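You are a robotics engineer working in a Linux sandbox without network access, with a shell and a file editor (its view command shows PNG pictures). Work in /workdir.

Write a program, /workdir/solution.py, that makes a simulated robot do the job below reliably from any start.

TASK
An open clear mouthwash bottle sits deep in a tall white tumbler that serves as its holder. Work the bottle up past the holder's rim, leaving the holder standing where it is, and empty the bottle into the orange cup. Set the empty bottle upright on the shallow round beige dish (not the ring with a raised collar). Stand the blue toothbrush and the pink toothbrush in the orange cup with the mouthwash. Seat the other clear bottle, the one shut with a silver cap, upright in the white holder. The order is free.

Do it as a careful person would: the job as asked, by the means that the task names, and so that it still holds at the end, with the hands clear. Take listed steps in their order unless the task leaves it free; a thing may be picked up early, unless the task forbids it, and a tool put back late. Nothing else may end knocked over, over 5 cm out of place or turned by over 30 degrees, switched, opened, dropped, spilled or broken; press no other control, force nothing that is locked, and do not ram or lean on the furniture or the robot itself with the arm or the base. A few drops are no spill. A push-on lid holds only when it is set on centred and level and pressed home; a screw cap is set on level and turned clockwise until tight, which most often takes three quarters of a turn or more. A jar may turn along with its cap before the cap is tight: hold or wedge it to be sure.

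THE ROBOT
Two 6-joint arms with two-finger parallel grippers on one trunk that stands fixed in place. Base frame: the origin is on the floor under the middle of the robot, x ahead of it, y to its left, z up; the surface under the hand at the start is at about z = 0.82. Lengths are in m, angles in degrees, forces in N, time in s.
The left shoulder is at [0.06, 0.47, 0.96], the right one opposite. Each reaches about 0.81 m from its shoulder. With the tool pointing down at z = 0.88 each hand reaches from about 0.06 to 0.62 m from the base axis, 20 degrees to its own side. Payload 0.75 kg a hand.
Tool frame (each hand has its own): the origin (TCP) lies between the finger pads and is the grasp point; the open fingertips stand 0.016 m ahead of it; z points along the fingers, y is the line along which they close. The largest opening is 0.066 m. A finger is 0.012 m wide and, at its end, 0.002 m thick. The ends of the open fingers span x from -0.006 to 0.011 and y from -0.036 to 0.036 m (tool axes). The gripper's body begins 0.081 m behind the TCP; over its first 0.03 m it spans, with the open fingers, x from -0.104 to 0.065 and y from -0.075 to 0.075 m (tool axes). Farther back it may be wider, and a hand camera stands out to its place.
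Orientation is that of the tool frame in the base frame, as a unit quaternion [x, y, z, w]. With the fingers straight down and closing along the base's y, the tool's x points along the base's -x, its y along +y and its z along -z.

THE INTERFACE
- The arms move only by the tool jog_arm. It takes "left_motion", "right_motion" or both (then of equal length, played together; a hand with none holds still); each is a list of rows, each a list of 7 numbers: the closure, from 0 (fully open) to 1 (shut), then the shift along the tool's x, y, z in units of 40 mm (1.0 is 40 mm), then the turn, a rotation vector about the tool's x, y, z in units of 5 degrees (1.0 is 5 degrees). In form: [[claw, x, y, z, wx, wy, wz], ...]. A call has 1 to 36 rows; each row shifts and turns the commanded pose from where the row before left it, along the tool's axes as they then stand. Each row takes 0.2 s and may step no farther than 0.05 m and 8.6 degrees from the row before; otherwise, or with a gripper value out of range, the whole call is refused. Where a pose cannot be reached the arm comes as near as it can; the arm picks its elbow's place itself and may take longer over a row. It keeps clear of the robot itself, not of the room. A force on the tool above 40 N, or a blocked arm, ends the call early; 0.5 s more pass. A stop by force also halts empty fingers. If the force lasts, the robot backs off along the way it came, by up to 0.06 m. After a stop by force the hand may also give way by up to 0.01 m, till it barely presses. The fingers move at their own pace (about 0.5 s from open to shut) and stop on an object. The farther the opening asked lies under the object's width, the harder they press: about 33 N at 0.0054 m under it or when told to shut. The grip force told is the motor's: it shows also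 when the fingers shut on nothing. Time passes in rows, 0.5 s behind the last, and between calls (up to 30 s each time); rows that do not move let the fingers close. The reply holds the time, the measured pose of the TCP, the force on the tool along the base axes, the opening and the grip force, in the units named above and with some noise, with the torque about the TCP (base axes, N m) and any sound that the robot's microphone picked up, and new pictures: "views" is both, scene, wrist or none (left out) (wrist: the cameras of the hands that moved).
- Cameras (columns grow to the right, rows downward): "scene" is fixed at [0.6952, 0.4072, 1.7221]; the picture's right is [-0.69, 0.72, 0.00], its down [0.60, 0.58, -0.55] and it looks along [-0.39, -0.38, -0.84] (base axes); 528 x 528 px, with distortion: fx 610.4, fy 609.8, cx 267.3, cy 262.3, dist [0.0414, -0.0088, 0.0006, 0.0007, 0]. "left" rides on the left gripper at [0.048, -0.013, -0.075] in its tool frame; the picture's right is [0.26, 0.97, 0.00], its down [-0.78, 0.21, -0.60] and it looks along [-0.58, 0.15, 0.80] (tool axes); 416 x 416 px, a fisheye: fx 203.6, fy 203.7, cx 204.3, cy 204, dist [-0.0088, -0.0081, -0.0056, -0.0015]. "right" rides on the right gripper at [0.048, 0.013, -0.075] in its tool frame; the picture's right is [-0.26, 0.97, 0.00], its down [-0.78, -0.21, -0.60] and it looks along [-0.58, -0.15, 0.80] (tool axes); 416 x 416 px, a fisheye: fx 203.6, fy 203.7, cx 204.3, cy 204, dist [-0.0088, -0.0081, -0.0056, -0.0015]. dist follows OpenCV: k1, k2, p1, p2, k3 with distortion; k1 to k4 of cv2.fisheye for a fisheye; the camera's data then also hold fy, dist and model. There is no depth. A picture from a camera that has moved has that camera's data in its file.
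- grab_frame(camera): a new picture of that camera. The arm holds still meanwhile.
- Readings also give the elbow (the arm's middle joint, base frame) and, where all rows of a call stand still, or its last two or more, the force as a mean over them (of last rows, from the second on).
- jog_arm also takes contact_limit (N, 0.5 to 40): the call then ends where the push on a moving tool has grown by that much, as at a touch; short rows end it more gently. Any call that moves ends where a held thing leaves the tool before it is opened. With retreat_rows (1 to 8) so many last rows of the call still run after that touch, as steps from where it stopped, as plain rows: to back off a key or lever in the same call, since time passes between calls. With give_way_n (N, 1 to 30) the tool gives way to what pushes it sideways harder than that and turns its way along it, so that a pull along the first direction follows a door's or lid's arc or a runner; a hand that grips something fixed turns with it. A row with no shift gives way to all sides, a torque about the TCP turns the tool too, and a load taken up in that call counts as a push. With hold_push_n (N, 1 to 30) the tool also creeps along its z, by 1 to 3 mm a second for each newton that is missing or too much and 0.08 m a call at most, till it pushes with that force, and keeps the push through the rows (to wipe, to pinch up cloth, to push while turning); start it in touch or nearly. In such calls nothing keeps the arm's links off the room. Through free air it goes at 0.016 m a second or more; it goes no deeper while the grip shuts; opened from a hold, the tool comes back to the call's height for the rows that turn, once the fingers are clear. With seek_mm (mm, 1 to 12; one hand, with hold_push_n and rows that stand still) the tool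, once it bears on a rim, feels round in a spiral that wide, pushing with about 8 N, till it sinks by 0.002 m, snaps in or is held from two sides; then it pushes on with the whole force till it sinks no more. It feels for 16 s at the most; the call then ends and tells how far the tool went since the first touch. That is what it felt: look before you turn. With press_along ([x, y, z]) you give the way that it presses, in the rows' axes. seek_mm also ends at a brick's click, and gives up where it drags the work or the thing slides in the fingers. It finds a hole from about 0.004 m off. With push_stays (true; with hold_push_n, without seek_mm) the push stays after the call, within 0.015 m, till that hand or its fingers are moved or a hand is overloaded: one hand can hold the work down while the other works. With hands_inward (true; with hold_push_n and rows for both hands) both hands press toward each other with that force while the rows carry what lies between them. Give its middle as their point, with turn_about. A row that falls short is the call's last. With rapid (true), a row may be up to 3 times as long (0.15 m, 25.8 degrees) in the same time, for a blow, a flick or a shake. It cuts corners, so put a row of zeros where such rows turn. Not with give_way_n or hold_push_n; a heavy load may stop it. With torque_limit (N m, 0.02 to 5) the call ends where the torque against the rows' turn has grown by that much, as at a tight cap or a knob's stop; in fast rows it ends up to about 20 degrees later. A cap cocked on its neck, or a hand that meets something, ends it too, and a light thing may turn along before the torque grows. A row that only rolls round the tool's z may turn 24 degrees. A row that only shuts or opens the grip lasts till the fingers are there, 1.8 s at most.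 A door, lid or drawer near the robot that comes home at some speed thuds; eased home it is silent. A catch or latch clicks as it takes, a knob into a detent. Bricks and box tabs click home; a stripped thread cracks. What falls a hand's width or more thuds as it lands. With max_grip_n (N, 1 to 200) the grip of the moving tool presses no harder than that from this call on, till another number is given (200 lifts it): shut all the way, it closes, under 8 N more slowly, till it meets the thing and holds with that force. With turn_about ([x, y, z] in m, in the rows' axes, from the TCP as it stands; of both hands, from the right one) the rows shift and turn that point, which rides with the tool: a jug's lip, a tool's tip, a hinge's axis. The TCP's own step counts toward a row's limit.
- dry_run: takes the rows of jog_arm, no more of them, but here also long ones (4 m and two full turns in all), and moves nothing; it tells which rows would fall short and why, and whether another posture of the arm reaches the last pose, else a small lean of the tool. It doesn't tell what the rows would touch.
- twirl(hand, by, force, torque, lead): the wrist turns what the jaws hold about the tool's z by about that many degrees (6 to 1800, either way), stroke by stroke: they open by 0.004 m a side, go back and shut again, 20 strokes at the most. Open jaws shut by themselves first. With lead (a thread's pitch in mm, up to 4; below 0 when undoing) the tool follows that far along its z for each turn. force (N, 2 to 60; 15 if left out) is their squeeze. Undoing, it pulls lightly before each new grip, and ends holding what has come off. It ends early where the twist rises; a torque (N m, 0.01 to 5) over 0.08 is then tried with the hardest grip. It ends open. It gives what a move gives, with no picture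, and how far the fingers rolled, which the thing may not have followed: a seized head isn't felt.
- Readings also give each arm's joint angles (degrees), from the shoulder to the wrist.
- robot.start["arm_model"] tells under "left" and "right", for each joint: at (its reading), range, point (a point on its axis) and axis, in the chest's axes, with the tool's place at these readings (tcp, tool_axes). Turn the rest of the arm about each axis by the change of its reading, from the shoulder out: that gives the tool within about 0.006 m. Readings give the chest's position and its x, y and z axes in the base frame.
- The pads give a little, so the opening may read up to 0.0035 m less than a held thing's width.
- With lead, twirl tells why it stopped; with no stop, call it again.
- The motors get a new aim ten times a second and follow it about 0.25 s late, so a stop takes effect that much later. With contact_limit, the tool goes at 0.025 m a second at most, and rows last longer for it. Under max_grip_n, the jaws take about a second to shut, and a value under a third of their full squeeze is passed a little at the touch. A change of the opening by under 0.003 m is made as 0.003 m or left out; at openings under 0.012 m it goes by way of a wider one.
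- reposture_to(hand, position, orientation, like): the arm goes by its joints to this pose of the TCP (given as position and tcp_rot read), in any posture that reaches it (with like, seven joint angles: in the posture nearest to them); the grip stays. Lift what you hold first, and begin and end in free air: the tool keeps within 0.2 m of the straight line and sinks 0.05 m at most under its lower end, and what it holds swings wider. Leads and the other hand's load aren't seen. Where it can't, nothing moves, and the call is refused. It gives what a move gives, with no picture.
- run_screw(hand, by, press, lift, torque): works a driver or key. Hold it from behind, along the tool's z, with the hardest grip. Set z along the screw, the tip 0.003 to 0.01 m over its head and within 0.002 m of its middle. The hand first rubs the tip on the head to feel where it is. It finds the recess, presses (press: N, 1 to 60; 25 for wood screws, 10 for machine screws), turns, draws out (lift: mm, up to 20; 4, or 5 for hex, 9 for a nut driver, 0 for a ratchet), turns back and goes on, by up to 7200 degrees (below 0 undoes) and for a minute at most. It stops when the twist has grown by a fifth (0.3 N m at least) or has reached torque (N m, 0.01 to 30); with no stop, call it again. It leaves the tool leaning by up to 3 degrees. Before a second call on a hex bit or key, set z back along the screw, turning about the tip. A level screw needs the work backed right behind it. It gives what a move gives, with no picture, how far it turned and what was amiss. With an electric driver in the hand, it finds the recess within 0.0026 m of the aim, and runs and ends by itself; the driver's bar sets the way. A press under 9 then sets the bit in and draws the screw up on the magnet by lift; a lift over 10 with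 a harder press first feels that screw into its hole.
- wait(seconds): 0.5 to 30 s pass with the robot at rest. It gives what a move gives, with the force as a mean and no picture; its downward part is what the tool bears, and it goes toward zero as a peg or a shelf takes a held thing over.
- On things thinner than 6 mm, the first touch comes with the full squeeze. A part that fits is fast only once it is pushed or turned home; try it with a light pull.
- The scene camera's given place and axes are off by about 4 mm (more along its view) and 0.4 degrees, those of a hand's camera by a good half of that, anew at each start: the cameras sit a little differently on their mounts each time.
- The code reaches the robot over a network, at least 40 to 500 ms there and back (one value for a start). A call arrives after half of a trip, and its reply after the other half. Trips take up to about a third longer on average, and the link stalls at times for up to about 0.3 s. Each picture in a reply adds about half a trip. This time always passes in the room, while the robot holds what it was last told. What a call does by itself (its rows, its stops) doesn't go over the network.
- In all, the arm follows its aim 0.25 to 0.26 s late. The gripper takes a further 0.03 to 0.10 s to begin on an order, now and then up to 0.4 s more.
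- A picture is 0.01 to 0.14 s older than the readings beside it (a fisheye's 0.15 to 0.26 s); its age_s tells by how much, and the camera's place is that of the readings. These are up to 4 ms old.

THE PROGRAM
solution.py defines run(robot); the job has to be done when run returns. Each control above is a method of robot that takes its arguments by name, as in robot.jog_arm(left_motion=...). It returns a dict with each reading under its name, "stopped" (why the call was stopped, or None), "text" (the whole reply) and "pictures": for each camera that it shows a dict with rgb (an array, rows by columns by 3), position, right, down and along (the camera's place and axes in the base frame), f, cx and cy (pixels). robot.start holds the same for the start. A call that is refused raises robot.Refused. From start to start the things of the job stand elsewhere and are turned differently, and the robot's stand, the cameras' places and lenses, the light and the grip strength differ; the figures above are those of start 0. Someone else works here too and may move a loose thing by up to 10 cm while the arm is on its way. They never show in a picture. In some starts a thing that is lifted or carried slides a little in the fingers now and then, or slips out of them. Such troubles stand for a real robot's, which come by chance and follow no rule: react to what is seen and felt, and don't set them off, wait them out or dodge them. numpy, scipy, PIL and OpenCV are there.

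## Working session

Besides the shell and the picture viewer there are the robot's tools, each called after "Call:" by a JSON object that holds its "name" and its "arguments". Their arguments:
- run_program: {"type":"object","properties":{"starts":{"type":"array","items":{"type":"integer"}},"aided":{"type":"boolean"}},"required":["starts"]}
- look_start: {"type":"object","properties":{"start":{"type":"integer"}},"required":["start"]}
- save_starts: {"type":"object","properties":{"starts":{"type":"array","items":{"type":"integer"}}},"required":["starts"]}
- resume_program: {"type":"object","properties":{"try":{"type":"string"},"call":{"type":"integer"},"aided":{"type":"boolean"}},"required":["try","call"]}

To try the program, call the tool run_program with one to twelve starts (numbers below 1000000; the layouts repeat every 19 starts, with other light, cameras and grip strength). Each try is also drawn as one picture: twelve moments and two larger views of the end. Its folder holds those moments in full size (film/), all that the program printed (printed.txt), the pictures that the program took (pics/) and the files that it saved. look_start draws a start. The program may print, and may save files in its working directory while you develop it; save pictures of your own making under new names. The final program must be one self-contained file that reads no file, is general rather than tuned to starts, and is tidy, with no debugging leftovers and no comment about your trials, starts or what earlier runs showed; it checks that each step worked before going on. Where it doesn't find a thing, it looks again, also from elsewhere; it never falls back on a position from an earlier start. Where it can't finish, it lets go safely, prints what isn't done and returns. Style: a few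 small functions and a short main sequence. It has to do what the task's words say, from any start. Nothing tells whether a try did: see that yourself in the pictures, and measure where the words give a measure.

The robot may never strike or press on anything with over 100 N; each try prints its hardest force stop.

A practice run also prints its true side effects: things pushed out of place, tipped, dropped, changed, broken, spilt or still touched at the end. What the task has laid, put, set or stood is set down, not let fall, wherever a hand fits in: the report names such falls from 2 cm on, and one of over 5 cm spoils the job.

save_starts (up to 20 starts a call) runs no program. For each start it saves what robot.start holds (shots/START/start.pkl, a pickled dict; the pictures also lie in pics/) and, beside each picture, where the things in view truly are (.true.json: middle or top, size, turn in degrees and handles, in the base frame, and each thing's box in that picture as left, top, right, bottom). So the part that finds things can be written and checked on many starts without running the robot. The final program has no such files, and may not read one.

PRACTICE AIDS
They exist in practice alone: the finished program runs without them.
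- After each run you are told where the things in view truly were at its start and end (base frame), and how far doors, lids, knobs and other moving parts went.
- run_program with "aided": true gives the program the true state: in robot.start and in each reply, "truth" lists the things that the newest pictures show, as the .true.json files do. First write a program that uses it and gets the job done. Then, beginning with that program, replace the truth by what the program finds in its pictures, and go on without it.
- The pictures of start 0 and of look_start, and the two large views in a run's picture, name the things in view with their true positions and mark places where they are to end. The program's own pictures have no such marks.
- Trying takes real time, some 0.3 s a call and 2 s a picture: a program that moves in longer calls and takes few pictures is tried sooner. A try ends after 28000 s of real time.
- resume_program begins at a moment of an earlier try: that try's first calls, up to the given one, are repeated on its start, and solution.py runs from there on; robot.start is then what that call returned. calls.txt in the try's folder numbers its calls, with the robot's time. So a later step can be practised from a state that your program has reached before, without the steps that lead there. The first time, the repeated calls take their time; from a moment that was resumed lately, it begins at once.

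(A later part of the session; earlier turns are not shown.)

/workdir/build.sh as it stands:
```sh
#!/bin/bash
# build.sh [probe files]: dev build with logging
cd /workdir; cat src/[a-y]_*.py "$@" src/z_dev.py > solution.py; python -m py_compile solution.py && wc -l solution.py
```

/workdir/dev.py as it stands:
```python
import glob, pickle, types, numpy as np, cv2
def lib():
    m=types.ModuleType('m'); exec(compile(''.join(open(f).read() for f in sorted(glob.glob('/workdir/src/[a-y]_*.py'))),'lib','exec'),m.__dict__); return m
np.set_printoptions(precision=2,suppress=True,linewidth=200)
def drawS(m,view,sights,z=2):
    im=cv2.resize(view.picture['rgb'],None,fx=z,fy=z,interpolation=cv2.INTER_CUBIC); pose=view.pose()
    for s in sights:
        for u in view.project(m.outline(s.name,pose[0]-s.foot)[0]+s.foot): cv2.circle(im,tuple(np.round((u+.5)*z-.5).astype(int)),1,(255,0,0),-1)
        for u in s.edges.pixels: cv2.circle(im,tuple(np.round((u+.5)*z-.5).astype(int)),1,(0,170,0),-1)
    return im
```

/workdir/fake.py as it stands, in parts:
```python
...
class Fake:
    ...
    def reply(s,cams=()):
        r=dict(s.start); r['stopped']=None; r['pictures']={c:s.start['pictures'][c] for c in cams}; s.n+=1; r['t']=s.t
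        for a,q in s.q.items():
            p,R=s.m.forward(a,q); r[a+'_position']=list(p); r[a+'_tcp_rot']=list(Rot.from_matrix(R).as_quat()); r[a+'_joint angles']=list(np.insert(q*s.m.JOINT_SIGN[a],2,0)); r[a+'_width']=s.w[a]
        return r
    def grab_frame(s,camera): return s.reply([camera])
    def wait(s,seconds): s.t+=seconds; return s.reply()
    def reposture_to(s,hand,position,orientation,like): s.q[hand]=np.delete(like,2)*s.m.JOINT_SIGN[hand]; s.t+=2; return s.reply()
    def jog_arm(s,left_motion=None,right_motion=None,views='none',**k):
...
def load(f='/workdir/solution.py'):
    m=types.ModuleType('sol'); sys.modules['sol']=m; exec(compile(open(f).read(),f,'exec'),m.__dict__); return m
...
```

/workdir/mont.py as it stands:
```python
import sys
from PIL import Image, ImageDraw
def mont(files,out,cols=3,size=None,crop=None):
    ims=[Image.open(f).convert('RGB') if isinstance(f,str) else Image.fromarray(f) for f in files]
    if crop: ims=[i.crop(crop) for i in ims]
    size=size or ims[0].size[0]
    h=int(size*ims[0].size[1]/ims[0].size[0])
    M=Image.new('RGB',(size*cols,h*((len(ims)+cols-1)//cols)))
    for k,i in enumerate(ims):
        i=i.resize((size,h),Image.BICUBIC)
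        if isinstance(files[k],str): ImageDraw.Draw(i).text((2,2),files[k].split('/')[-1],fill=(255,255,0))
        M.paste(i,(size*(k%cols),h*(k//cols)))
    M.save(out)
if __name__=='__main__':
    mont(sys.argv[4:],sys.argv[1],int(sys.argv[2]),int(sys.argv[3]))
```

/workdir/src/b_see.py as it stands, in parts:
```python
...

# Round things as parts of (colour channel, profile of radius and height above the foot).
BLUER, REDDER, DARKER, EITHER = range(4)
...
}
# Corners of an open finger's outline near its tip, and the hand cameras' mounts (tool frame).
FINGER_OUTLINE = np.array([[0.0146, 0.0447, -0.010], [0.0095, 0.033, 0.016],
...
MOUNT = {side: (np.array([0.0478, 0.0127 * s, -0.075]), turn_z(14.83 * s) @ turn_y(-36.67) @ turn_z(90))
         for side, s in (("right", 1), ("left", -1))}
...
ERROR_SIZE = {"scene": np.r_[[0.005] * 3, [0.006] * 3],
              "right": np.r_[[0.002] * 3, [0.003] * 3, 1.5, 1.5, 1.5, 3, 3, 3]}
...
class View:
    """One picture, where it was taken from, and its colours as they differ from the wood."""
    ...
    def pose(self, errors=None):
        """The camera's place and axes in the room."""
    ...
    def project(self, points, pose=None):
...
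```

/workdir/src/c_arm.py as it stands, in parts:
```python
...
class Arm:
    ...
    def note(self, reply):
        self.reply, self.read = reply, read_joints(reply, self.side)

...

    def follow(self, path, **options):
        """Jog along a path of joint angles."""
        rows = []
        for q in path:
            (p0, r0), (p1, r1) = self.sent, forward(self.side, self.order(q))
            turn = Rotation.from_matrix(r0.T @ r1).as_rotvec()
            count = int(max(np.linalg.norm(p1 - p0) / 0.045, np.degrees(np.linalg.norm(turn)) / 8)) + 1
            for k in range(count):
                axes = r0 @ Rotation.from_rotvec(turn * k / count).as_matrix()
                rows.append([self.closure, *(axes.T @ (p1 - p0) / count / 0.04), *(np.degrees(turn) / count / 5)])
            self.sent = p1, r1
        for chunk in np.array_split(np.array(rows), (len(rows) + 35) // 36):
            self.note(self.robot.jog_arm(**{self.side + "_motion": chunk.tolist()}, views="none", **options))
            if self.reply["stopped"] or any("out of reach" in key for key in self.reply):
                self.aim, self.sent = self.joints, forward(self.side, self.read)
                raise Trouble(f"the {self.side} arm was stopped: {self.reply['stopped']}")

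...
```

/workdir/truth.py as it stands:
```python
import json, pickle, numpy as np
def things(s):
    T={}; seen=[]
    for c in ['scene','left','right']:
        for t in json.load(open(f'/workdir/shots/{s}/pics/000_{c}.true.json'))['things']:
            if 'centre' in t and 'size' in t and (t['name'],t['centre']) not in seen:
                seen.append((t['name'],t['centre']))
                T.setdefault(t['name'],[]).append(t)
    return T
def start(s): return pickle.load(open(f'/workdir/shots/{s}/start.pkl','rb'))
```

Call:
{"name": "run_program", "arguments": {"starts": [1], "aided": true}}

```text
start 1: the program ran to its end; ended at 5 s after 5 calls; force stops 0; side effects: none; picture: runs/005_start1/film.png
truly, at the start (base frame, m): mouthwash bottle middle [0.32, -0.02, 0.894], turned 90.0 degrees; bleed cup middle [0.33, 0.096, 0.865], turned 154.0 degrees; soil pipe dust cap middle [0.42, -0.076, 0.828], turned -1.0 degrees; toothbrush middle [0.264, 0.306, 0.825], turned 162.0 degrees; bleed cup top [0.33, 0.096, 0.824], turned 154.0 degrees; toothbrush middle [0.364, 0.306, 0.825], turned 161.0 degrees; face toner bottle middle [0.268, -0.247, 0.881], turned -126.0 degrees; tumbler top [0.32, -0.02, 0.825], turned 90.0 degrees; lid middle [0.268, -0.247, 0.938], turned -126.0 degrees; toothbrush tumbler middle [0.32, -0.02, 0.869], turned 90.0 degrees; detail scrubbing brush middle [0.501, -0.43, 0.827], turned 95.0 degrees; lid middle [0.42, -0.29, 0.828], turned 90.0 degrees; toilet floor flange middle [0.535, 0.25, 0.84], turned 90.0 degrees; cistern fill nozzle middle [0.56, -0.52, 0.841], turned 90.0 degrees; new tap cartridge middle [0.58, -0.41, 0.848], turned 90.0 degrees; flush valve flapper middle [0.515, 0.077,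 0.835], turned 120.0 degrees
truly, at the end (base frame, m): mouthwash bottle middle [0.32, -0.02, 0.894], turned 90.0 degrees; bleed cup middle [0.33, 0.096, 0.865], turned 154.0 degrees; soil pipe dust cap middle [0.42, -0.076, 0.828], turned -1.0 degrees; toothbrush middle [0.264, 0.306, 0.825], turned 162.0 degrees; bleed cup top [0.33, 0.096, 0.824], turned 154.0 degrees; toothbrush middle [0.364, 0.306, 0.825], turned 161.0 degrees; face toner bottle middle [0.268, -0.247, 0.881], turned -126.0 degrees; tumbler top [0.32, -0.02, 0.825], turned 90.0 degrees; lid middle [0.268, -0.247, 0.938], turned -126.0 degrees; battery pack middle [0.53, 0.4, 0.851], turned 90.0 degrees; battery pack middle [0.62, 0.45, 0.851], turned 90.0 degrees; lid middle [0.42, -0.29, 0.828], turned 90.0 degrees; damp timber batten middle [0.505, 0.66, 0.832], turned 90.0 degrees; battery pack middle [0.62, 0.35, 0.851], turned 90.0 degrees; toilet floor flange middle [0.535, 0.25, 0.84], turned 90.0 degrees; detail scrubbing brush middle [0.501, -0.43, 0.827], turned 95.0 degrees
Traceback (most recent call last):
  File "solution.py", line 507, in run
    _run(w)
    ~~~~^^^
  File "solution.py", line 469, in run
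    q = viewpoint(a.side, np.r_[xy, .86], d, p, s, r); a.travel(q); a.look(); truth(a.reply)
                                                                    ~~~~~~^^
  File "solution.py", line 440, in look
    self.note(self.robot.grab_frame(camera=self.side))
    ~~~~~~~~~^^^^^^^^^^^^^^^^^^^^^^^^^^^^^^^^^^^^^^^^^
  File "solution.py", line 369, in note
    self.reply, self.read = reply, read_joints(reply, self.side)
                                   ~~~~~~~~~~~^^^^^^^^^^^^^^^^^^
  File "solution.py", line 114, in read_joints
    coarse = np.delete(reply[side + "_joint angles"], 2) * JOINT_SIGN[side]
                       ~~~~~^^^^^^^^^^^^^^^^^^^^^^^^
KeyError: 'right_joint angles'
```

```bash
cd /workdir; python - <<'E'
import pickle
s,L=pickle.load(open('runs/005_start1/log.pkl','rb'))
for n,k,r in L[-2:]:
    print(n,{a:(b if a not in('pictures','truth','text') else '..') for a,b in r.items()}); print(r['text'][:600])
print({k:v for k,v in L[-1][2]['pictures']['right'].items() if k!='rgb'})
E
cat runs/005_start1/calls.txt | cut -c1-150
```

```text
reposture_to {'stopped': None, 'text': '..', 't': 4.8, 'left_position': [0.422, 0.4707, 1.1317], 'left_tcp_rot': [0.001, 0.977, 0.001, 0.211], 'left_force': [12.3, -0.2, 7.9], 'left_torque': [0.06, 0.31, 0.03], 'left_width': 0.066, 'left_grip_force': 0.1, 'left_joint angles': [-0.1, -14.3, 0.0, 95.1, -0.1, 74.9, -0.3], 'left_elbow': [0.0429, 0.4701, 1.2649], 'right_position': [0.2889, -0.3315, 1.1578], 'right_tcp_rot': [-0.464, 0.877, 0.019, 0.126], 'right_force': [10.2, 4.8, 6.7], 'right_torque': [0.17, -0.27, 0.0], 'right_width': 0.066, 'right_grip_force': 0.0, 'right_joint angles': [30.0, -24.0, 0.0, 96.0, 1.6, 93.6, -25.5], 'right_elbow': [0.0009, -0.504, 1.2581], 'chest position': [-0.0001, -0.0, 0.96], 'chest axes':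 [[1.0, 0.0, 0.0], [0.0, 1.0, 0.0], [0.0, 0.0, 1.0]], 'truth': '..', 'pictures': '..'}
t: 4.8
left_position: [0.422, 0.4707, 1.1317]
left_tcp_rot: [0.001, 0.977, 0.001, 0.211]
left_force: [12.3, -0.2, 7.9]
left_torque: [0.06, 0.31, 0.03]
left_width: 0.066
left_grip_force: 0.1
left_joint angles: [-0.1, -14.3, 0.0, 95.1, -0.1, 74.9, -0.3]
left_elbow: [0.0429, 0.4701, 1.2649]
right_position: [0.2889, -0.3315, 1.1578]
right_tcp_rot: [-0.464, 0.877, 0.019, 0.126]
right_force: [10.2, 4.8, 6.7]
right_torque: [0.17, -0.27, 0.0]
right_width: 0.066
right_grip_force: 0.0
right_joint angles: [30.0, -24.0, 0.0, 96.0, 1.6, 93.6, -25.5]
right_elbow: [0.0009, -0.504, 1.2581]
chest position: [-0
grab_frame {'stopped': None, 'text': '..', 'taken': '', 'truth': '..', 'pictures': '..'}
taken
{'position': array([ 0.237 , -0.3739,  1.2179]), 'right': array([-0.6575,  0.7532, -0.0201]), 'down': array([0.4602, 0.4226, 0.7807]), 'along': array([ 0.5966,  0.504 , -0.6245]), 'f': 203.6, 'cx': 204.3, 'cy': 204.0, 'fy': 203.7, 'dist': array([-0.0088, -0.0081, -0.0056, -0.0015]), 'model': 'fisheye', 'age_s': 0.25}
1 1.7 s reposture_to
2 3.2 s reposture_to
3 3.3 s grab_frame
4 4.8 s reposture_to
5 4.9 s grab_frame
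```

```bash
cd /workdir; python - <<'E'
from dev import *; from truth import start
m=lib(); np.set_printoptions(precision=4)
for side in('right','left'):
    o=[]
    for n in range(20):
        s=start(n); p=s['pictures'][side]; R=m.Rotation.from_quat(s[side+'_tcp_rot']).as_matrix(); C=np.column_stack([p[k] for k in('right','down','along')])
        o.append(np.r_[R.T@(p['position']-s[side+'_position'])-m.MOUNT[side][0],np.degrees(m.Rotation.from_matrix(R.T@C@m.MOUNT[side][1].T).as_rotvec()),p['f'],p['cx']])
    print(np.mean(o,0),np.std(o,0))
s,L=pickle.load(open('runs/005_start1/log.pkl','rb')); r=L[-2][2]; p=L[-1][2]['pictures']['right']; R=m.Rotation.from_quat(r['right_tcp_rot']).as_matrix()
print(R.T@(p['position']-r['right_position'])-m.MOUNT['right'][0])
E
```

```text
[ -0.0001  -0.       0.0005   0.0292   0.0175   0.0048 203.6    204.3   ] [0.0004 0.0003 0.0002 0.0775 0.0803 0.0677 0.     0.    ]
[  0.       0.      -0.0003   0.0021   0.0399  -0.016  203.6    204.3   ] [0.0005 0.0004 0.0002 0.0807 0.0864 0.0771 0.     0.    ]
[ 0.0001  0.0006 -0.0001]
```

```bash
cd /workdir; python - <<'E'
s=open('src/c_arm.py').read()
s=s.replace('''        self.note(self.robot.grab_frame(camera=self.side))
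        return View''','''        self.follow([self.aim], views="wrist")
        return View''').replace('def follow(self, path, **options):','def follow(self, path, views="none", **options):').replace('views="none", **options))','views=views, **options))')
open('src/c_arm.py','w').write(s)
s=open('fake.py').read()
s=s.replace("def grab_frame(s,camera): return s.reply([camera])","def grab_frame(s,camera): return {k:v for k,v in s.reply([camera]).items() if k in('pictures','stopped','truth')}").replace("s.t+=.2\n        return s.reply()","s.t+=.2\n        return s.reply([a for a,r in(('left',left_motion),('right',right_motion)) if r and views=='wrist'])")
open('fake.py','w').write(s)
E
./build.sh p_tour.py; python fake.py 1
```

```text
510 solution.py
calls 45
```

Call:
{"name": "run_program", "arguments": {"starts": [1], "aided": true}}

```text
start 1: the program ran to its end; ended at 56 s after 45 calls; force stops 0; side effects: none; picture: runs/006_start1/film.png
truly, at the start (base frame, m): mouthwash bottle middle [0.32, -0.02, 0.894], turned 90.0 degrees; bleed cup middle [0.33, 0.096, 0.865], turned 154.0 degrees; soil pipe dust cap middle [0.42, -0.076, 0.828], turned -1.0 degrees; toothbrush middle [0.264, 0.306, 0.825], turned 162.0 degrees; bleed cup top [0.33, 0.096, 0.824], turned 154.0 degrees; toothbrush middle [0.364, 0.306, 0.825], turned 161.0 degrees; face toner bottle middle [0.268, -0.247, 0.881], turned -126.0 degrees; tumbler top [0.32, -0.02, 0.825], turned 90.0 degrees; lid middle [0.268, -0.247, 0.938], turned -126.0 degrees; toothbrush tumbler middle [0.32, -0.02, 0.869], turned 90.0 degrees; detail scrubbing brush middle [0.501, -0.43, 0.827], turned 95.0 degrees; lid middle [0.42, -0.29, 0.828], turned 90.0 degrees; toilet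 floor flange middle [0.535, 0.25, 0.84], turned 90.0 degrees; cistern fill nozzle middle [0.56, -0.52, 0.841], turned 90.0 degrees; new tap cartridge middle [0.58, -0.41, 0.848], turned 90.0 degrees; flush valve flapper middle [0.515, 0.077, 0.835], turned 120.0 degrees
truly, at the end (base frame, m): mouthwash bottle middle [0.32, -0.02, 0.894], turned 90.0 degrees; bleed cup middle [0.33, 0.096, 0.865], turned 154.0 degrees; soil pipe dust cap middle [0.42, -0.076, 0.828], turned -1.0 degrees; toothbrush middle [0.264, 0.306, 0.825], turned 162.0 degrees; bleed cup top [0.33, 0.096, 0.824], turned 154.0 degrees; toothbrush middle [0.364, 0.306, 0.825], turned 161.0 degrees; face toner bottle middle [0.268, -0.247, 0.881], turned -126.0 degrees; tumbler top [0.32, -0.02, 0.825], turned 90.0 degrees; battery pack middle [0.53, 0.4, 0.851], turned 90.0 degrees; detail scrubbing brush middle [0.501, -0.43, 0.827], turned 95.0 degrees; lid middle [0.268, -0.247, 0.938], turned -126.0 degrees; cistern fill nozzle middle [0.56, -0.52, 0.841], turned 90.0 degrees; new tap cartridge middle [0.58, -0.41, 0.848], turned 90.0 degrees; lid middle [0.42, -0.29, 0.828], turned 90.0 degrees; shower rose middle [0.56, -0.605, 0.84], turned 90.0 degrees; battery pack middle [0.62, 0.35, 0.851], turned 90.0 degrees
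truly, parts that move: screwdriver switch slides from 0 (shut) to 14 (open) mm: 0 at the start, 0 to 0 on the way, 0 at the end; hose clip band slides from -37 (shut) to 37 (open) mm: 0 at the start, 0 to 0 on the way, 0 at the end
```

```bash
cd /workdir; rm -rf runs/005_*; python - <<'E'
from mont import mont
import glob
f=sorted(glob.glob('runs/006_start1/pics/*.png'))[3:]
mont(f,'v/b.png',6,300)
E
```

```text
(no output)
```

View /workdir/v/b.png

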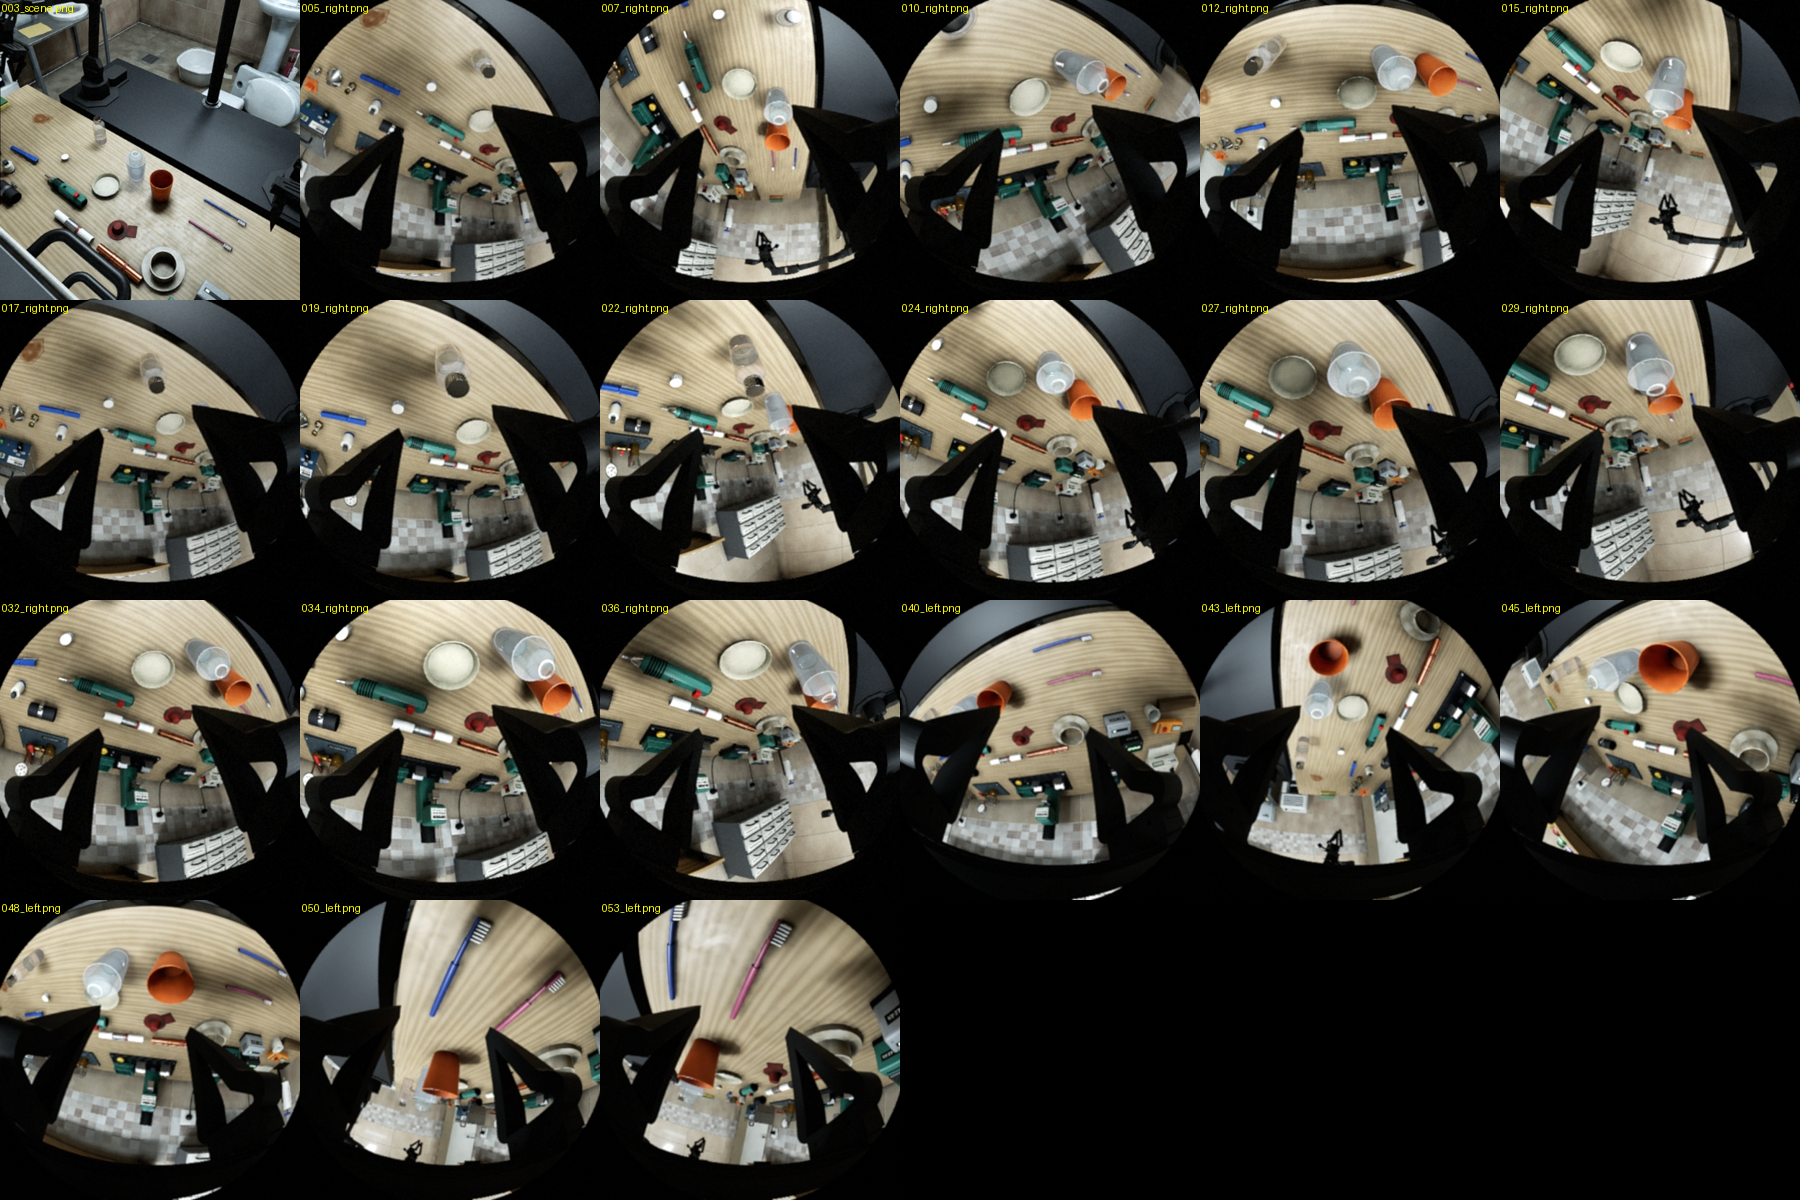

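Call:
{"name": "run_program", "arguments": {"starts": [23,44,65,86,107,128,149], "aided": true}}

```text
start 23: the program ran to its end; ended at 55 s after 45 calls; force stops 0; side effects: none; picture: runs/007_start23/film.png
truly, at the start (base frame, m): mouthwash bottle middle [0.32, -0.07, 0.894], turned 90.0 degrees; bleed cup middle [0.313, 0.043, 0.865], turned -162.0 degrees; soil pipe dust cap middle [0.403, -0.236, 0.828], turned 64.0 degrees; toothbrush middle [0.264, 0.256, 0.825], turned 162.0 degrees; bleed cup top [0.313, 0.043, 0.824], turned -162.0 degrees; toothbrush middle [0.364, 0.256, 0.825], turned 161.0 degrees; face toner bottle middle [0.278, -0.157, 0.881], turned -23.0 degrees; tumbler top [0.32, -0.07, 0.825], turned 90.0 degrees; lid middle [0.278, -0.157, 0.938], turned -23.0 degrees; toothbrush tumbler middle [0.32, -0.07, 0.869], turned 90.0 degrees; screwdriver switch middle [0.523, -0.161, 0.862], slid to 0.0 (shut 0.0, open 0.014); cordless screwdriver middle [0.521, -0.23, 0.837], turned 90.0 degrees; flush valve flapper middle [0.515, 0.027, 0.835], turned 120.0 degrees; lid middle [0.42, -0.34, 0.828], turned 90.0 degrees; toilet floor flange middle [0.535, 0.2, 0.84], turned 90.0 degrees
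truly, at the end (base frame, m): mouthwash bottle middle [0.32, -0.07, 0.894], turned 90.0 degrees; bleed cup middle [0.313, 0.043, 0.865], turned -162.0 degrees; soil pipe dust cap middle [0.403, -0.236, 0.828], turned 64.0 degrees; toothbrush middle [0.264, 0.256, 0.825], turned 162.0 degrees; bleed cup top [0.313, 0.043, 0.824], turned -162.0 degrees; toothbrush middle [0.364, 0.256, 0.825], turned 161.0 degrees; face toner bottle middle [0.278, -0.157, 0.881], turned -23.0 degrees; tumbler top [0.32, -0.07, 0.825], turned 90.0 degrees; sealant pot middle [0.52, 0.48, 0.84], turned 90.0 degrees; detail scrubbing brush middle [0.501, -0.48, 0.827], turned 95.0 degrees; battery pack middle [0.53, 0.35, 0.851], turned 90.0 degrees; lid middle [0.42, -0.34, 0.828], turned 90.0 degrees; new tap cartridge middle [0.58, -0.46, 0.848], turned 90.0 degrees; moisture meter switch middle [0.593, 0.541, 0.854], slid to 0.0 (shut 0.0, open 0.014); damp timber batten middle [0.505, 0.61, 0.832], turned 90.0 degrees; cistern fill nozzle middle [0.56, -0.57, 0.841], turned 90.0 degrees
truly, parts that move: screwdriver switch slides from 0 (shut) to 14 (open) mm: 0 at the start, 0 to 0 on the way, 0 at the end; moisture meter switch slides from 0 (shut) to 14 (open) mm: 0 at the start, 0 to 0 on the way, 0 at the end; hose clip band slides from -37 (shut) to 37 (open) mm: 0 at the start, 0 to 0 on the way, 0 at the end

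start 44: the program ran to its end; ended at 75 s after 45 calls; force stops 0; side effects: none; picture: runs/007_start44/film.png
truly, at the start (base frame, m): mouthwash bottle middle [0.37, -0.12, 0.894], turned 90.0 degrees; bleed cup middle [0.42, -0.011, 0.865], turned 24.0 degrees; soil pipe dust cap middle [0.47, -0.22, 0.828], turned 90.0 degrees; toothbrush middle [0.314, 0.206, 0.825], turned 162.0 degrees; toothbrush middle [0.414, 0.206, 0.825], turned 161.0 degrees; face toner bottle middle [0.362, -0.203, 0.881], turned -106.0 degrees; tumbler top [0.37, -0.12, 0.825], turned 90.0 degrees; lid middle [0.362, -0.203, 0.938], turned -106.0 degrees; toothbrush tumbler middle [0.37, -0.12, 0.869], turned 90.0 degrees; screwdriver switch middle [0.573, -0.211, 0.862], slid to 0.0 (shut 0.0, open 0.014)
truly, at the end (base frame, m): mouthwash bottle middle [0.37, -0.12, 0.894], turned 90.0 degrees; bleed cup middle [0.42, -0.011, 0.865], turned 24.0 degrees; soil pipe dust cap middle [0.47, -0.22, 0.828], turned 90.0 degrees; toothbrush middle [0.314, 0.206, 0.825], turned 162.0 degrees; bleed cup top [0.42, -0.011, 0.824], turned 24.0 degrees; toothbrush middle [0.414, 0.206, 0.825], turned 161.0 degrees; face toner bottle middle [0.362, -0.203, 0.881], turned -106.0 degrees; tumbler top [0.37, -0.12, 0.825], turned 90.0 degrees; lid middle [0.47, -0.39, 0.828], turned 90.0 degrees; lid middle [0.362, -0.203, 0.938], turned -106.0 degrees; detail scrubbing brush middle [0.551, -0.53, 0.827], turned 95.0 degrees; battery pack middle [0.58, 0.3, 0.851], turned 90.0 degrees; new tap cartridge middle [0.63, -0.51, 0.848], turned 90.0 degrees; cistern fill nozzle middle [0.61, -0.62, 0.841], turned 90.0 degrees; hose clip band middle [0.668, -0.42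, 0.847], slid to 0.0 (shut -0.037, open 0.037); cordless screwdriver middle [0.571, -0.28, 0.837], turned 90.0 degrees
truly, parts that move: screwdriver switch slides from 0 (shut) to 14 (open) mm: 0 at the start, 0 to 0 on the way, 0 at the end; hose clip band slides from -37 (shut) to 37 (open) mm: 0 at the start, 0 to 0 on the way, 0 at the end; silicone dispenser plunger slides from 0 (shut) to 16 (open) mm: -0 at the start, -0 to -0 on the way, -0 at the end

start 65: the program ran to its end; ended at 58 s after 45 calls; force stops 0; side effects: none; picture: runs/007_start65/film.png
truly, at the start (base frame, m): mouthwash bottle middle [0.32, -0.02, 0.894], turned 90.0 degrees; bleed cup middle [0.274, 0.1, 0.865], turned -108.0 degrees; soil pipe dust cap middle [0.408, -0.183, 0.828], turned -20.0 degrees; toothbrush middle [0.264, 0.306, 0.825], turned 162.0 degrees; bleed cup top [0.274, 0.1, 0.824], turned -108.0 degrees; toothbrush middle [0.364, 0.306, 0.825], turned 161.0 degrees; face toner bottle middle [0.238, -0.263, 0.881], turned 152.0 degrees; tumbler top [0.32, -0.02, 0.825], turned 90.0 degrees; lid middle [0.238, -0.263, 0.938], turned 152.0 degrees; toothbrush tumbler middle [0.32, -0.02, 0.869], turned 90.0 degrees; detail scrubbing brush middle [0.501, -0.43, 0.827], turned 95.0 degrees; lid middle [0.42, -0.29, 0.828], turned 90.0 degrees; cistern fill nozzle middle [0.56, -0.52, 0.841], turned 90.0 degrees; flush valve flapper middle [0.515, 0.077, 0.835], turned 120.0 degrees; new tap cartridge middle [0.58, -0.41, 0.848], turned 90.0 degrees; shower rose middle [0.56, -0.605, 0.84], turned 90.0 degrees
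truly, at the end (base frame, m): mouthwash bottle middle [0.32, -0.02, 0.894], turned 90.0 degrees; bleed cup middle [0.274, 0.1, 0.865], turned -108.0 degrees; soil pipe dust cap middle [0.408, -0.183, 0.828], turned -20.0 degrees; toothbrush middle [0.264, 0.306, 0.825], turned 162.0 degrees; bleed cup top [0.274, 0.1, 0.824], turned -108.0 degrees; toothbrush middle [0.364, 0.306, 0.825], turned 161.0 degrees; face toner bottle middle [0.238, -0.263, 0.881], turned 152.0 degrees; tumbler top [0.32, -0.02, 0.825], turned 90.0 degrees; battery pack middle [0.53, 0.4, 0.851], turned 90.0 degrees; sealant pot middle [0.52, 0.53, 0.84], turned 90.0 degrees; detail scrubbing brush middle [0.501, -0.43, 0.827], turned 95.0 degrees; cistern fill nozzle middle [0.56, -0.52, 0.841], turned 90.0 degrees; new tap cartridge middle [0.58, -0.41, 0.848], turned 90.0 degrees; lid middle [0.238, -0.263, 0.938], turned 152.0 degrees; battery pack middle [0.62, 0.45, 0.851], turned 90.0 degrees; moisture meter switch middle [0.593, 0.591, 0.854], slid to 0.0 (shut 0.0, open 0.014)
truly, parts that move: moisture meter switch slides from 0 (shut) to 14 (open) mm: 0 at the start, 0 to 0 on the way, 0 at the end; screwdriver switch slides from 0 (shut) to 14 (open) mm: 0 at the start, 0 to 0 on the way, 0 at the end; hose clip band slides from -37 (shut) to 37 (open) mm: 0 at the start, 0 to 0 on the way, 0 at the end

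start 86: the program ran to its end; ended at 58 s after 45 calls; force stops 0; side effects: none; picture: runs/007_start86/film.png
truly, at the start (base frame, m): mouthwash bottle middle [0.32, -0.12, 0.894], turned 90.0 degrees; bleed cup middle [0.382, -0.005, 0.865], turned 75.0 degrees; soil pipe dust cap middle [0.298, -0.261, 0.828], turned -38.0 degrees; toothbrush middle [0.264, 0.206, 0.825], turned 162.0 degrees; bleed cup top [0.382, -0.005, 0.824], turned 75.0 degrees; toothbrush middle [0.364, 0.206, 0.825], turned 161.0 degrees; face toner bottle middle [0.245, -0.406, 0.881], turned 167.0 degrees; tumbler top [0.32, -0.12, 0.825], turned 90.0 degrees; toothbrush tumbler middle [0.32, -0.12, 0.869], turned 90.0 degrees; lid middle [0.245, -0.406, 0.938], turned 167.0 degrees; screwdriver switch middle [0.523, -0.211, 0.862], slid to 0.0 (shut 0.0, open 0.014); sponge middle [0.37, 0.65, 0.836]; sealant pot middle [0.52, 0.43, 0.84], turned 90.0 degrees; cordless screwdriver middle [0.521, -0.28, 0.837], turned 90.0 degrees; damp timber batten middle [0.505, 0.56, 0.832], turned 90.0 degrees; lid middle [0.42, -0.39, 0.828], turned 90.0 degrees
truly, at the end (base frame, m): mouthwash bottle middle [0.32, -0.12, 0.894], turned 90.0 degrees; bleed cup middle [0.382, -0.005, 0.865], turned 75.0 degrees; soil pipe dust cap middle [0.298, -0.261, 0.828], turned -38.0 degrees; toothbrush middle [0.264, 0.206, 0.825], turned 162.0 degrees; bleed cup top [0.382, -0.005, 0.824], turned 75.0 degrees; toothbrush middle [0.364, 0.206, 0.825], turned 161.0 degrees; face toner bottle middle [0.245, -0.406, 0.881], turned 167.0 degrees; tumbler top [0.32, -0.12, 0.825], turned 90.0 degrees; lid middle [0.245, -0.406, 0.938], turned 167.0 degrees; lid middle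 [0.42, -0.39, 0.828], turned 90.0 degrees; detail scrubbing brush middle [0.501, -0.53, 0.827], turned 95.0 degrees; new tap cartridge middle [0.58, -0.51, 0.848], turned 90.0 degrees; battery pack middle [0.53, 0.3, 0.851], turned 90.0 degrees; hose clip band middle [0.618, -0.42, 0.847], slid to 0.0 (shut -0.037, open 0.037); cistern fill nozzle middle [0.56, -0.62, 0.841], turned 90.0 degrees; clipped hose coupling middle [0.645, -0.42, 0.841], turned -90.0 degrees
truly, parts that move: screwdriver switch slides from 0 (shut) to 14 (open) mm: 0 at the start, 0 to 0 on the way, 0 at the end; moisture meter switch slides from 0 (shut) to 14 (open) mm: 0 at the start, 0 to 0 on the way, 0 at the end; silicone dispenser plunger slides from 0 (shut) to 16 (open) mm: -0 at the start, -0 to -0 on the way, -0 at the end; hose clip band slides from -37 (shut) to 37 (open) mm: 0 at the start, 0 to 0 on the way, 0 at the end

start 107: the program ran to its end; ended at 64 s after 45 calls; force stops 0; side effects: none; picture: runs/007_start107/film.png
truly, at the start (base frame, m): mouthwash bottle middle [0.32, -0.02, 0.894], turned 90.0 degrees; bleed cup middle [0.288, 0.083, 0.865], turned -16.0 degrees; soil pipe dust cap middle [0.38, -0.165, 0.828], turned -87.0 degrees; toothbrush middle [0.264, 0.306, 0.825], turned 162.0 degrees; bleed cup top [0.288, 0.083, 0.824], turned -16.0 degrees; toothbrush middle [0.364, 0.306, 0.825], turned 161.0 degrees; face toner bottle middle [0.27, -0.123, 0.881], turned 10.0 degrees; tumbler top [0.32, -0.02, 0.825], turned 90.0 degrees; lid middle [0.27, -0.123, 0.938], turned 10.0 degrees; toothbrush tumbler middle [0.32, -0.02, 0.869], turned 90.0 degrees; detail scrubbing brush middle [0.501, -0.43, 0.827], turned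 95.0 degrees; lid middle [0.42, -0.29, 0.828], turned 90.0 degrees; cistern fill nozzle middle [0.56, -0.52, 0.841], turned 90.0 degrees; new tap cartridge middle [0.58, -0.41, 0.848], turned 90.0 degrees; flush valve flapper middle [0.515, 0.077, 0.835], turned 120.0 degrees; shower rose middle [0.56, -0.605, 0.84], turned 90.0 degrees
truly, at the end (base frame, m): mouthwash bottle middle [0.32, -0.02, 0.894], turned 90.0 degrees; bleed cup middle [0.288, 0.083, 0.865], turned -16.0 degrees; soil pipe dust cap middle [0.38, -0.165, 0.828], turned -87.0 degrees; toothbrush middle [0.264, 0.306, 0.825], turned 162.0 degrees; bleed cup top [0.288, 0.083, 0.824], turned -16.0 degrees; toothbrush middle [0.364, 0.306, 0.825], turned 161.0 degrees; face toner bottle middle [0.27, -0.123, 0.881], turned 10.0 degrees; tumbler top [0.32, -0.02, 0.825], turned 90.0 degrees; battery pack middle [0.53, 0.4, 0.851], turned 90.0 degrees; detail scrubbing brush middle [0.501, -0.43, 0.827], turned 95.0 degrees; cistern fill nozzle middle [0.56, -0.52, 0.841], turned 90.0 degrees; new tap cartridge middle [0.58, -0.41, 0.848], turned 90.0 degrees; lid middle [0.42, -0.29, 0.828], turned 90.0 degrees; shower rose middle [0.56, -0.605, 0.84], turned 90.0 degrees; battery pack middle [0.62, 0.35, 0.851], turned 90.0 degrees; hose clip band middle [0.618, -0.32, 0.847], slid to 0.0 (shut -0.037, open 0.037)
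truly, parts that move: screwdriver switch slides from 0 (shut) to 14 (open) mm: 0 at the start, 0 to 0 on the way, 0 at the end; hose clip band slides from -37 (shut) to 37 (open) mm: 0 at the start, 0 to 0 on the way, 0 at the end

start 128: the program ran to its end; ended at 55 s after 45 calls; force stops 0; side effects: none; picture: runs/007_start128/film.png
truly, at the start (base frame, m): mouthwash bottle middle [0.32, -0.07, 0.894], turned 90.0 degrees; bleed cup middle [0.377, 0.062, 0.865], turned -4.0 degrees; soil pipe dust cap middle [0.427, -0.096, 0.828], turned -85.0 degrees; toothbrush middle [0.264, 0.257, 0.825], turned 162.0 degrees; bleed cup top [0.377, 0.062, 0.824], turned -4.0 degrees; toothbrush middle [0.364, 0.257, 0.825], turned 161.0 degrees; face toner bottle middle [0.325, -0.198, 0.881], turned 141.0 degrees; tumbler top [0.32, -0.07, 0.825], turned 90.0 degrees; lid middle [0.325, -0.198, 0.938], turned 141.0 degrees; toothbrush tumbler middle [0.32, -0.07, 0.869], turned 90.0 degrees; screwdriver switch middle [0.523, -0.16, 0.862], slid to 0.0 (shut 0.0, open 0.014); cordless screwdriver middle [0.521, -0.23, 0.837], turned 90.0 degrees; lid middle [0.42, -0.34, 0.828], turned 90.0 degrees; flush valve flapper middle [0.515, 0.027, 0.835], turned 120.0 degrees; toilet floor flange middle [0.535, 0.2, 0.84], turned 90.0 degrees
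truly, at the end (base frame, m): mouthwash bottle middle [0.32, -0.07, 0.894], turned 90.0 degrees; bleed cup middle [0.377, 0.062, 0.865], turned -4.0 degrees; soil pipe dust cap middle [0.427, -0.096, 0.828], turned -85.0 degrees; toothbrush middle [0.264, 0.257, 0.825], turned 162.0 degrees; bleed cup top [0.377, 0.062, 0.824], turned -4.0 degrees; toothbrush middle [0.364, 0.257, 0.825], turned 161.0 degrees; face toner bottle middle [0.325, -0.198, 0.881], turned 141.0 degrees; tumbler top [0.32, -0.07, 0.825], turned 90.0 degrees; detail scrubbing brush middle [0.501, -0.48, 0.827], turned 95.0 degrees; battery pack middle [0.53, 0.35, 0.851], turned 90.0 degrees; lid middle [0.42, -0.34, 0.828], turned 90.0 degrees; new tap cartridge middle [0.58, -0.46, 0.848], turned 90.0 degrees; cistern fill nozzle middle [0.56, -0.57, 0.841], turned 90.0 degrees; lid middle [0.325, -0.198, 0.938], turned 141.0 degrees; hose clip band middle [0.619, -0.37, 0.847], slid to 0.0 (shut -0.037, open 0.037); battery pack middle [0.62, 0.3, 0.851], turned 90.0 degrees
truly, parts that move: screwdriver switch slides from 0 (shut) to 14 (open) mm: 0 at the start, 0 to 0 on the way, 0 at the end; hose clip band slides from -37 (shut) to 37 (open) mm: 0 at the start, 0 to 0 on the way, 0 at the end

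start 149: the program ran to its end; ended at 54 s after 45 calls; force stops 0; side effects: none; picture: runs/007_start149/film.png
truly, at the start (base frame, m): mouthwash bottle middle [0.32, -0.02, 0.894], turned 90.0 degrees; bleed cup middle [0.386, 0.154, 0.865], turned -39.0 degrees; soil pipe dust cap middle [0.436, -0.146, 0.828], turned -177.0 degrees; toothbrush middle [0.264, 0.306, 0.825], turned 162.0 degrees; bleed cup top [0.386, 0.154, 0.824], turned -39.0 degrees; toothbrush middle [0.364, 0.306, 0.825], turned 161.0 degrees; face toner bottle middle [0.256, -0.202, 0.881], turned -43.0 degrees; tumbler top [0.32, -0.02, 0.825], turned 90.0 degrees; lid middle [0.256, -0.202, 0.938], turned -43.0 degrees; toothbrush tumbler middle [0.32, -0.02, 0.869], turned 90.0 degrees; detail scrubbing brush middle [0.501, -0.43, 0.827], turned 95.0 degrees; lid middle [0.42, -0.29, 0.828], turned 90.0 degrees; cistern fill nozzle middle [0.56, -0.52, 0.841], turned 90.0 degrees; toilet floor flange middle [0.535, 0.25, 0.84], turned 90.0 degrees; new tap cartridge middle [0.58, -0.41, 0.848], turned 90.0 degrees; flush valve flapper middle [0.515, 0.077, 0.835], turned 120.0 degrees
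truly, at the end (base frame, m): mouthwash bottle middle [0.32, -0.02, 0.894], turned 90.0 degrees; bleed cup middle [0.386, 0.154, 0.865], turned -39.0 degrees; soil pipe dust cap middle [0.436, -0.146, 0.828], turned -177.0 degrees; toothbrush middle [0.264, 0.306, 0.825], turned 162.0 degrees; bleed cup top [0.386, 0.154, 0.824], turned -39.0 degrees; toothbrush middle [0.364, 0.306, 0.825], turned 161.0 degrees; face toner bottle middle [0.256, -0.202, 0.881], turned -43.0 degrees; tumbler top [0.32, -0.02, 0.825], turned 90.0 degrees; battery pack middle [0.53, 0.4, 0.851], turned 90.0 degrees; detail scrubbing brush middle [0.501, -0.43, 0.827], turned 95.0 degrees; cistern fill nozzle middle [0.56, -0.52, 0.841], turned 90.0 degrees; new tap cartridge middle [0.58, -0.41, 0.848], turned 90.0 degrees; battery pack middle [0.62, 0.45, 0.851], turned 90.0 degrees; lid middle [0.42, -0.29, 0.828], turned 90.0 degrees; battery pack middle [0.62, 0.35, 0.851], turned 90.0 degrees; shower rose middle [0.56, -0.605, 0.84], turned 90.0 degrees
truly, parts that move: screwdriver switch slides from 0 (shut) to 14 (open) mm: 0 at the start, 0 to 0 on the way, 0 at the end; hose clip band slides from -37 (shut) to 37 (open) mm: 0 at the start, 0 to 0 on the way, 0 at the end
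```

```bash
cd /workdir; python - <<'E'
s=open('src/b_see.py').read()
a=s.index('# Round things as parts'); b=s.index('# Corners of an open')
s=s[:a]+'''# Round things: their parts as (colour channel, profile of radius and height above the foot).
# A profile of one point is a thin ring.
BLUER, REDDER, DARKER, EITHER, BRIGHT_RING = range(5)
SHAPES = {
    "cup": [(REDDER, [(0.0314, 0.0), (0.0395, 0.090)])],
    "holder": [(BLUER, [(0.028, 0.025), (0.0362, 0.098)]), (BRIGHT_RING, [(0.0345, 0.0975)])],
    "dish": [(BLUER, [(0.044, 0.0), (0.050, 0.017)]), (BRIGHT_RING, [(0.048, 0.0155)])],
    "bottle": [(BLUER, [(0.0236, 0.0), (0.0236, 0.105), (0.016, 0.123)]), (BRIGHT_RING, [(0.0115, 0.122)])],
    "capped": [(BLUER, [(0.0236, 0.0), (0.0236, 0.094), (0.016, 0.109)]),
               (EITHER, [(0.014, 0.110), (0.014, 0.126)])],
}
'''+s[b:]
open('src/b_see.py','w').write(s)
E
cat >> dev.py <<'E'
def logs(pat):
    for f in sorted(glob.glob(f'/workdir/runs/{pat}/log.pkl')):
        s,L=pickle.load(open(f,'rb')); yield int(f.split('start')[1].split('/')[0]),s,L
def views(m,L,err): return [m.View(r,c,err) for n,k,r in L if isinstance(r,dict) for c in r['pictures']]
def zero(m): return {k:np.zeros(len(v)) for k,v in m.ERROR_SIZE.items()}
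def feet(n):
    from truth import things
    T=things(n%19); return {k:np.r_[T[v][0]['centre'][:2],.82] for k,v in dict(cup='bleed cup',holder='toothbrush tumbler',dish='soil pipe dust cap',capped='face toner bottle').items()}
def crop(v,p,half=.07,size=150):
    u=v.project(p); r=half/np.linalg.norm(p-v.pose()[0])*v.picture['f']; M=np.array([[2*r/size,0,u[0]-r],[0,2*r/size,u[1]-r]])
    return cv2.warpAffine(v.picture['rgb'],M,(size,size),flags=cv2.WARP_INVERSE_MAP|cv2.INTER_CUBIC)
E
python - <<'E'
from dev import *; from mont import mont
m=lib(); ims=[]
for n,s,L in logs('00[67]_*'):
    V=views(m,L,zero(m)); T=feet(n)
    ims+=[crop(V[i],T['capped']+[0,0,.07],.095,190) for i in (0,1,2,4,6,7,8,12)]
mont(ims,'v/b.png',8,190)
E
```

```text
(no output)
```

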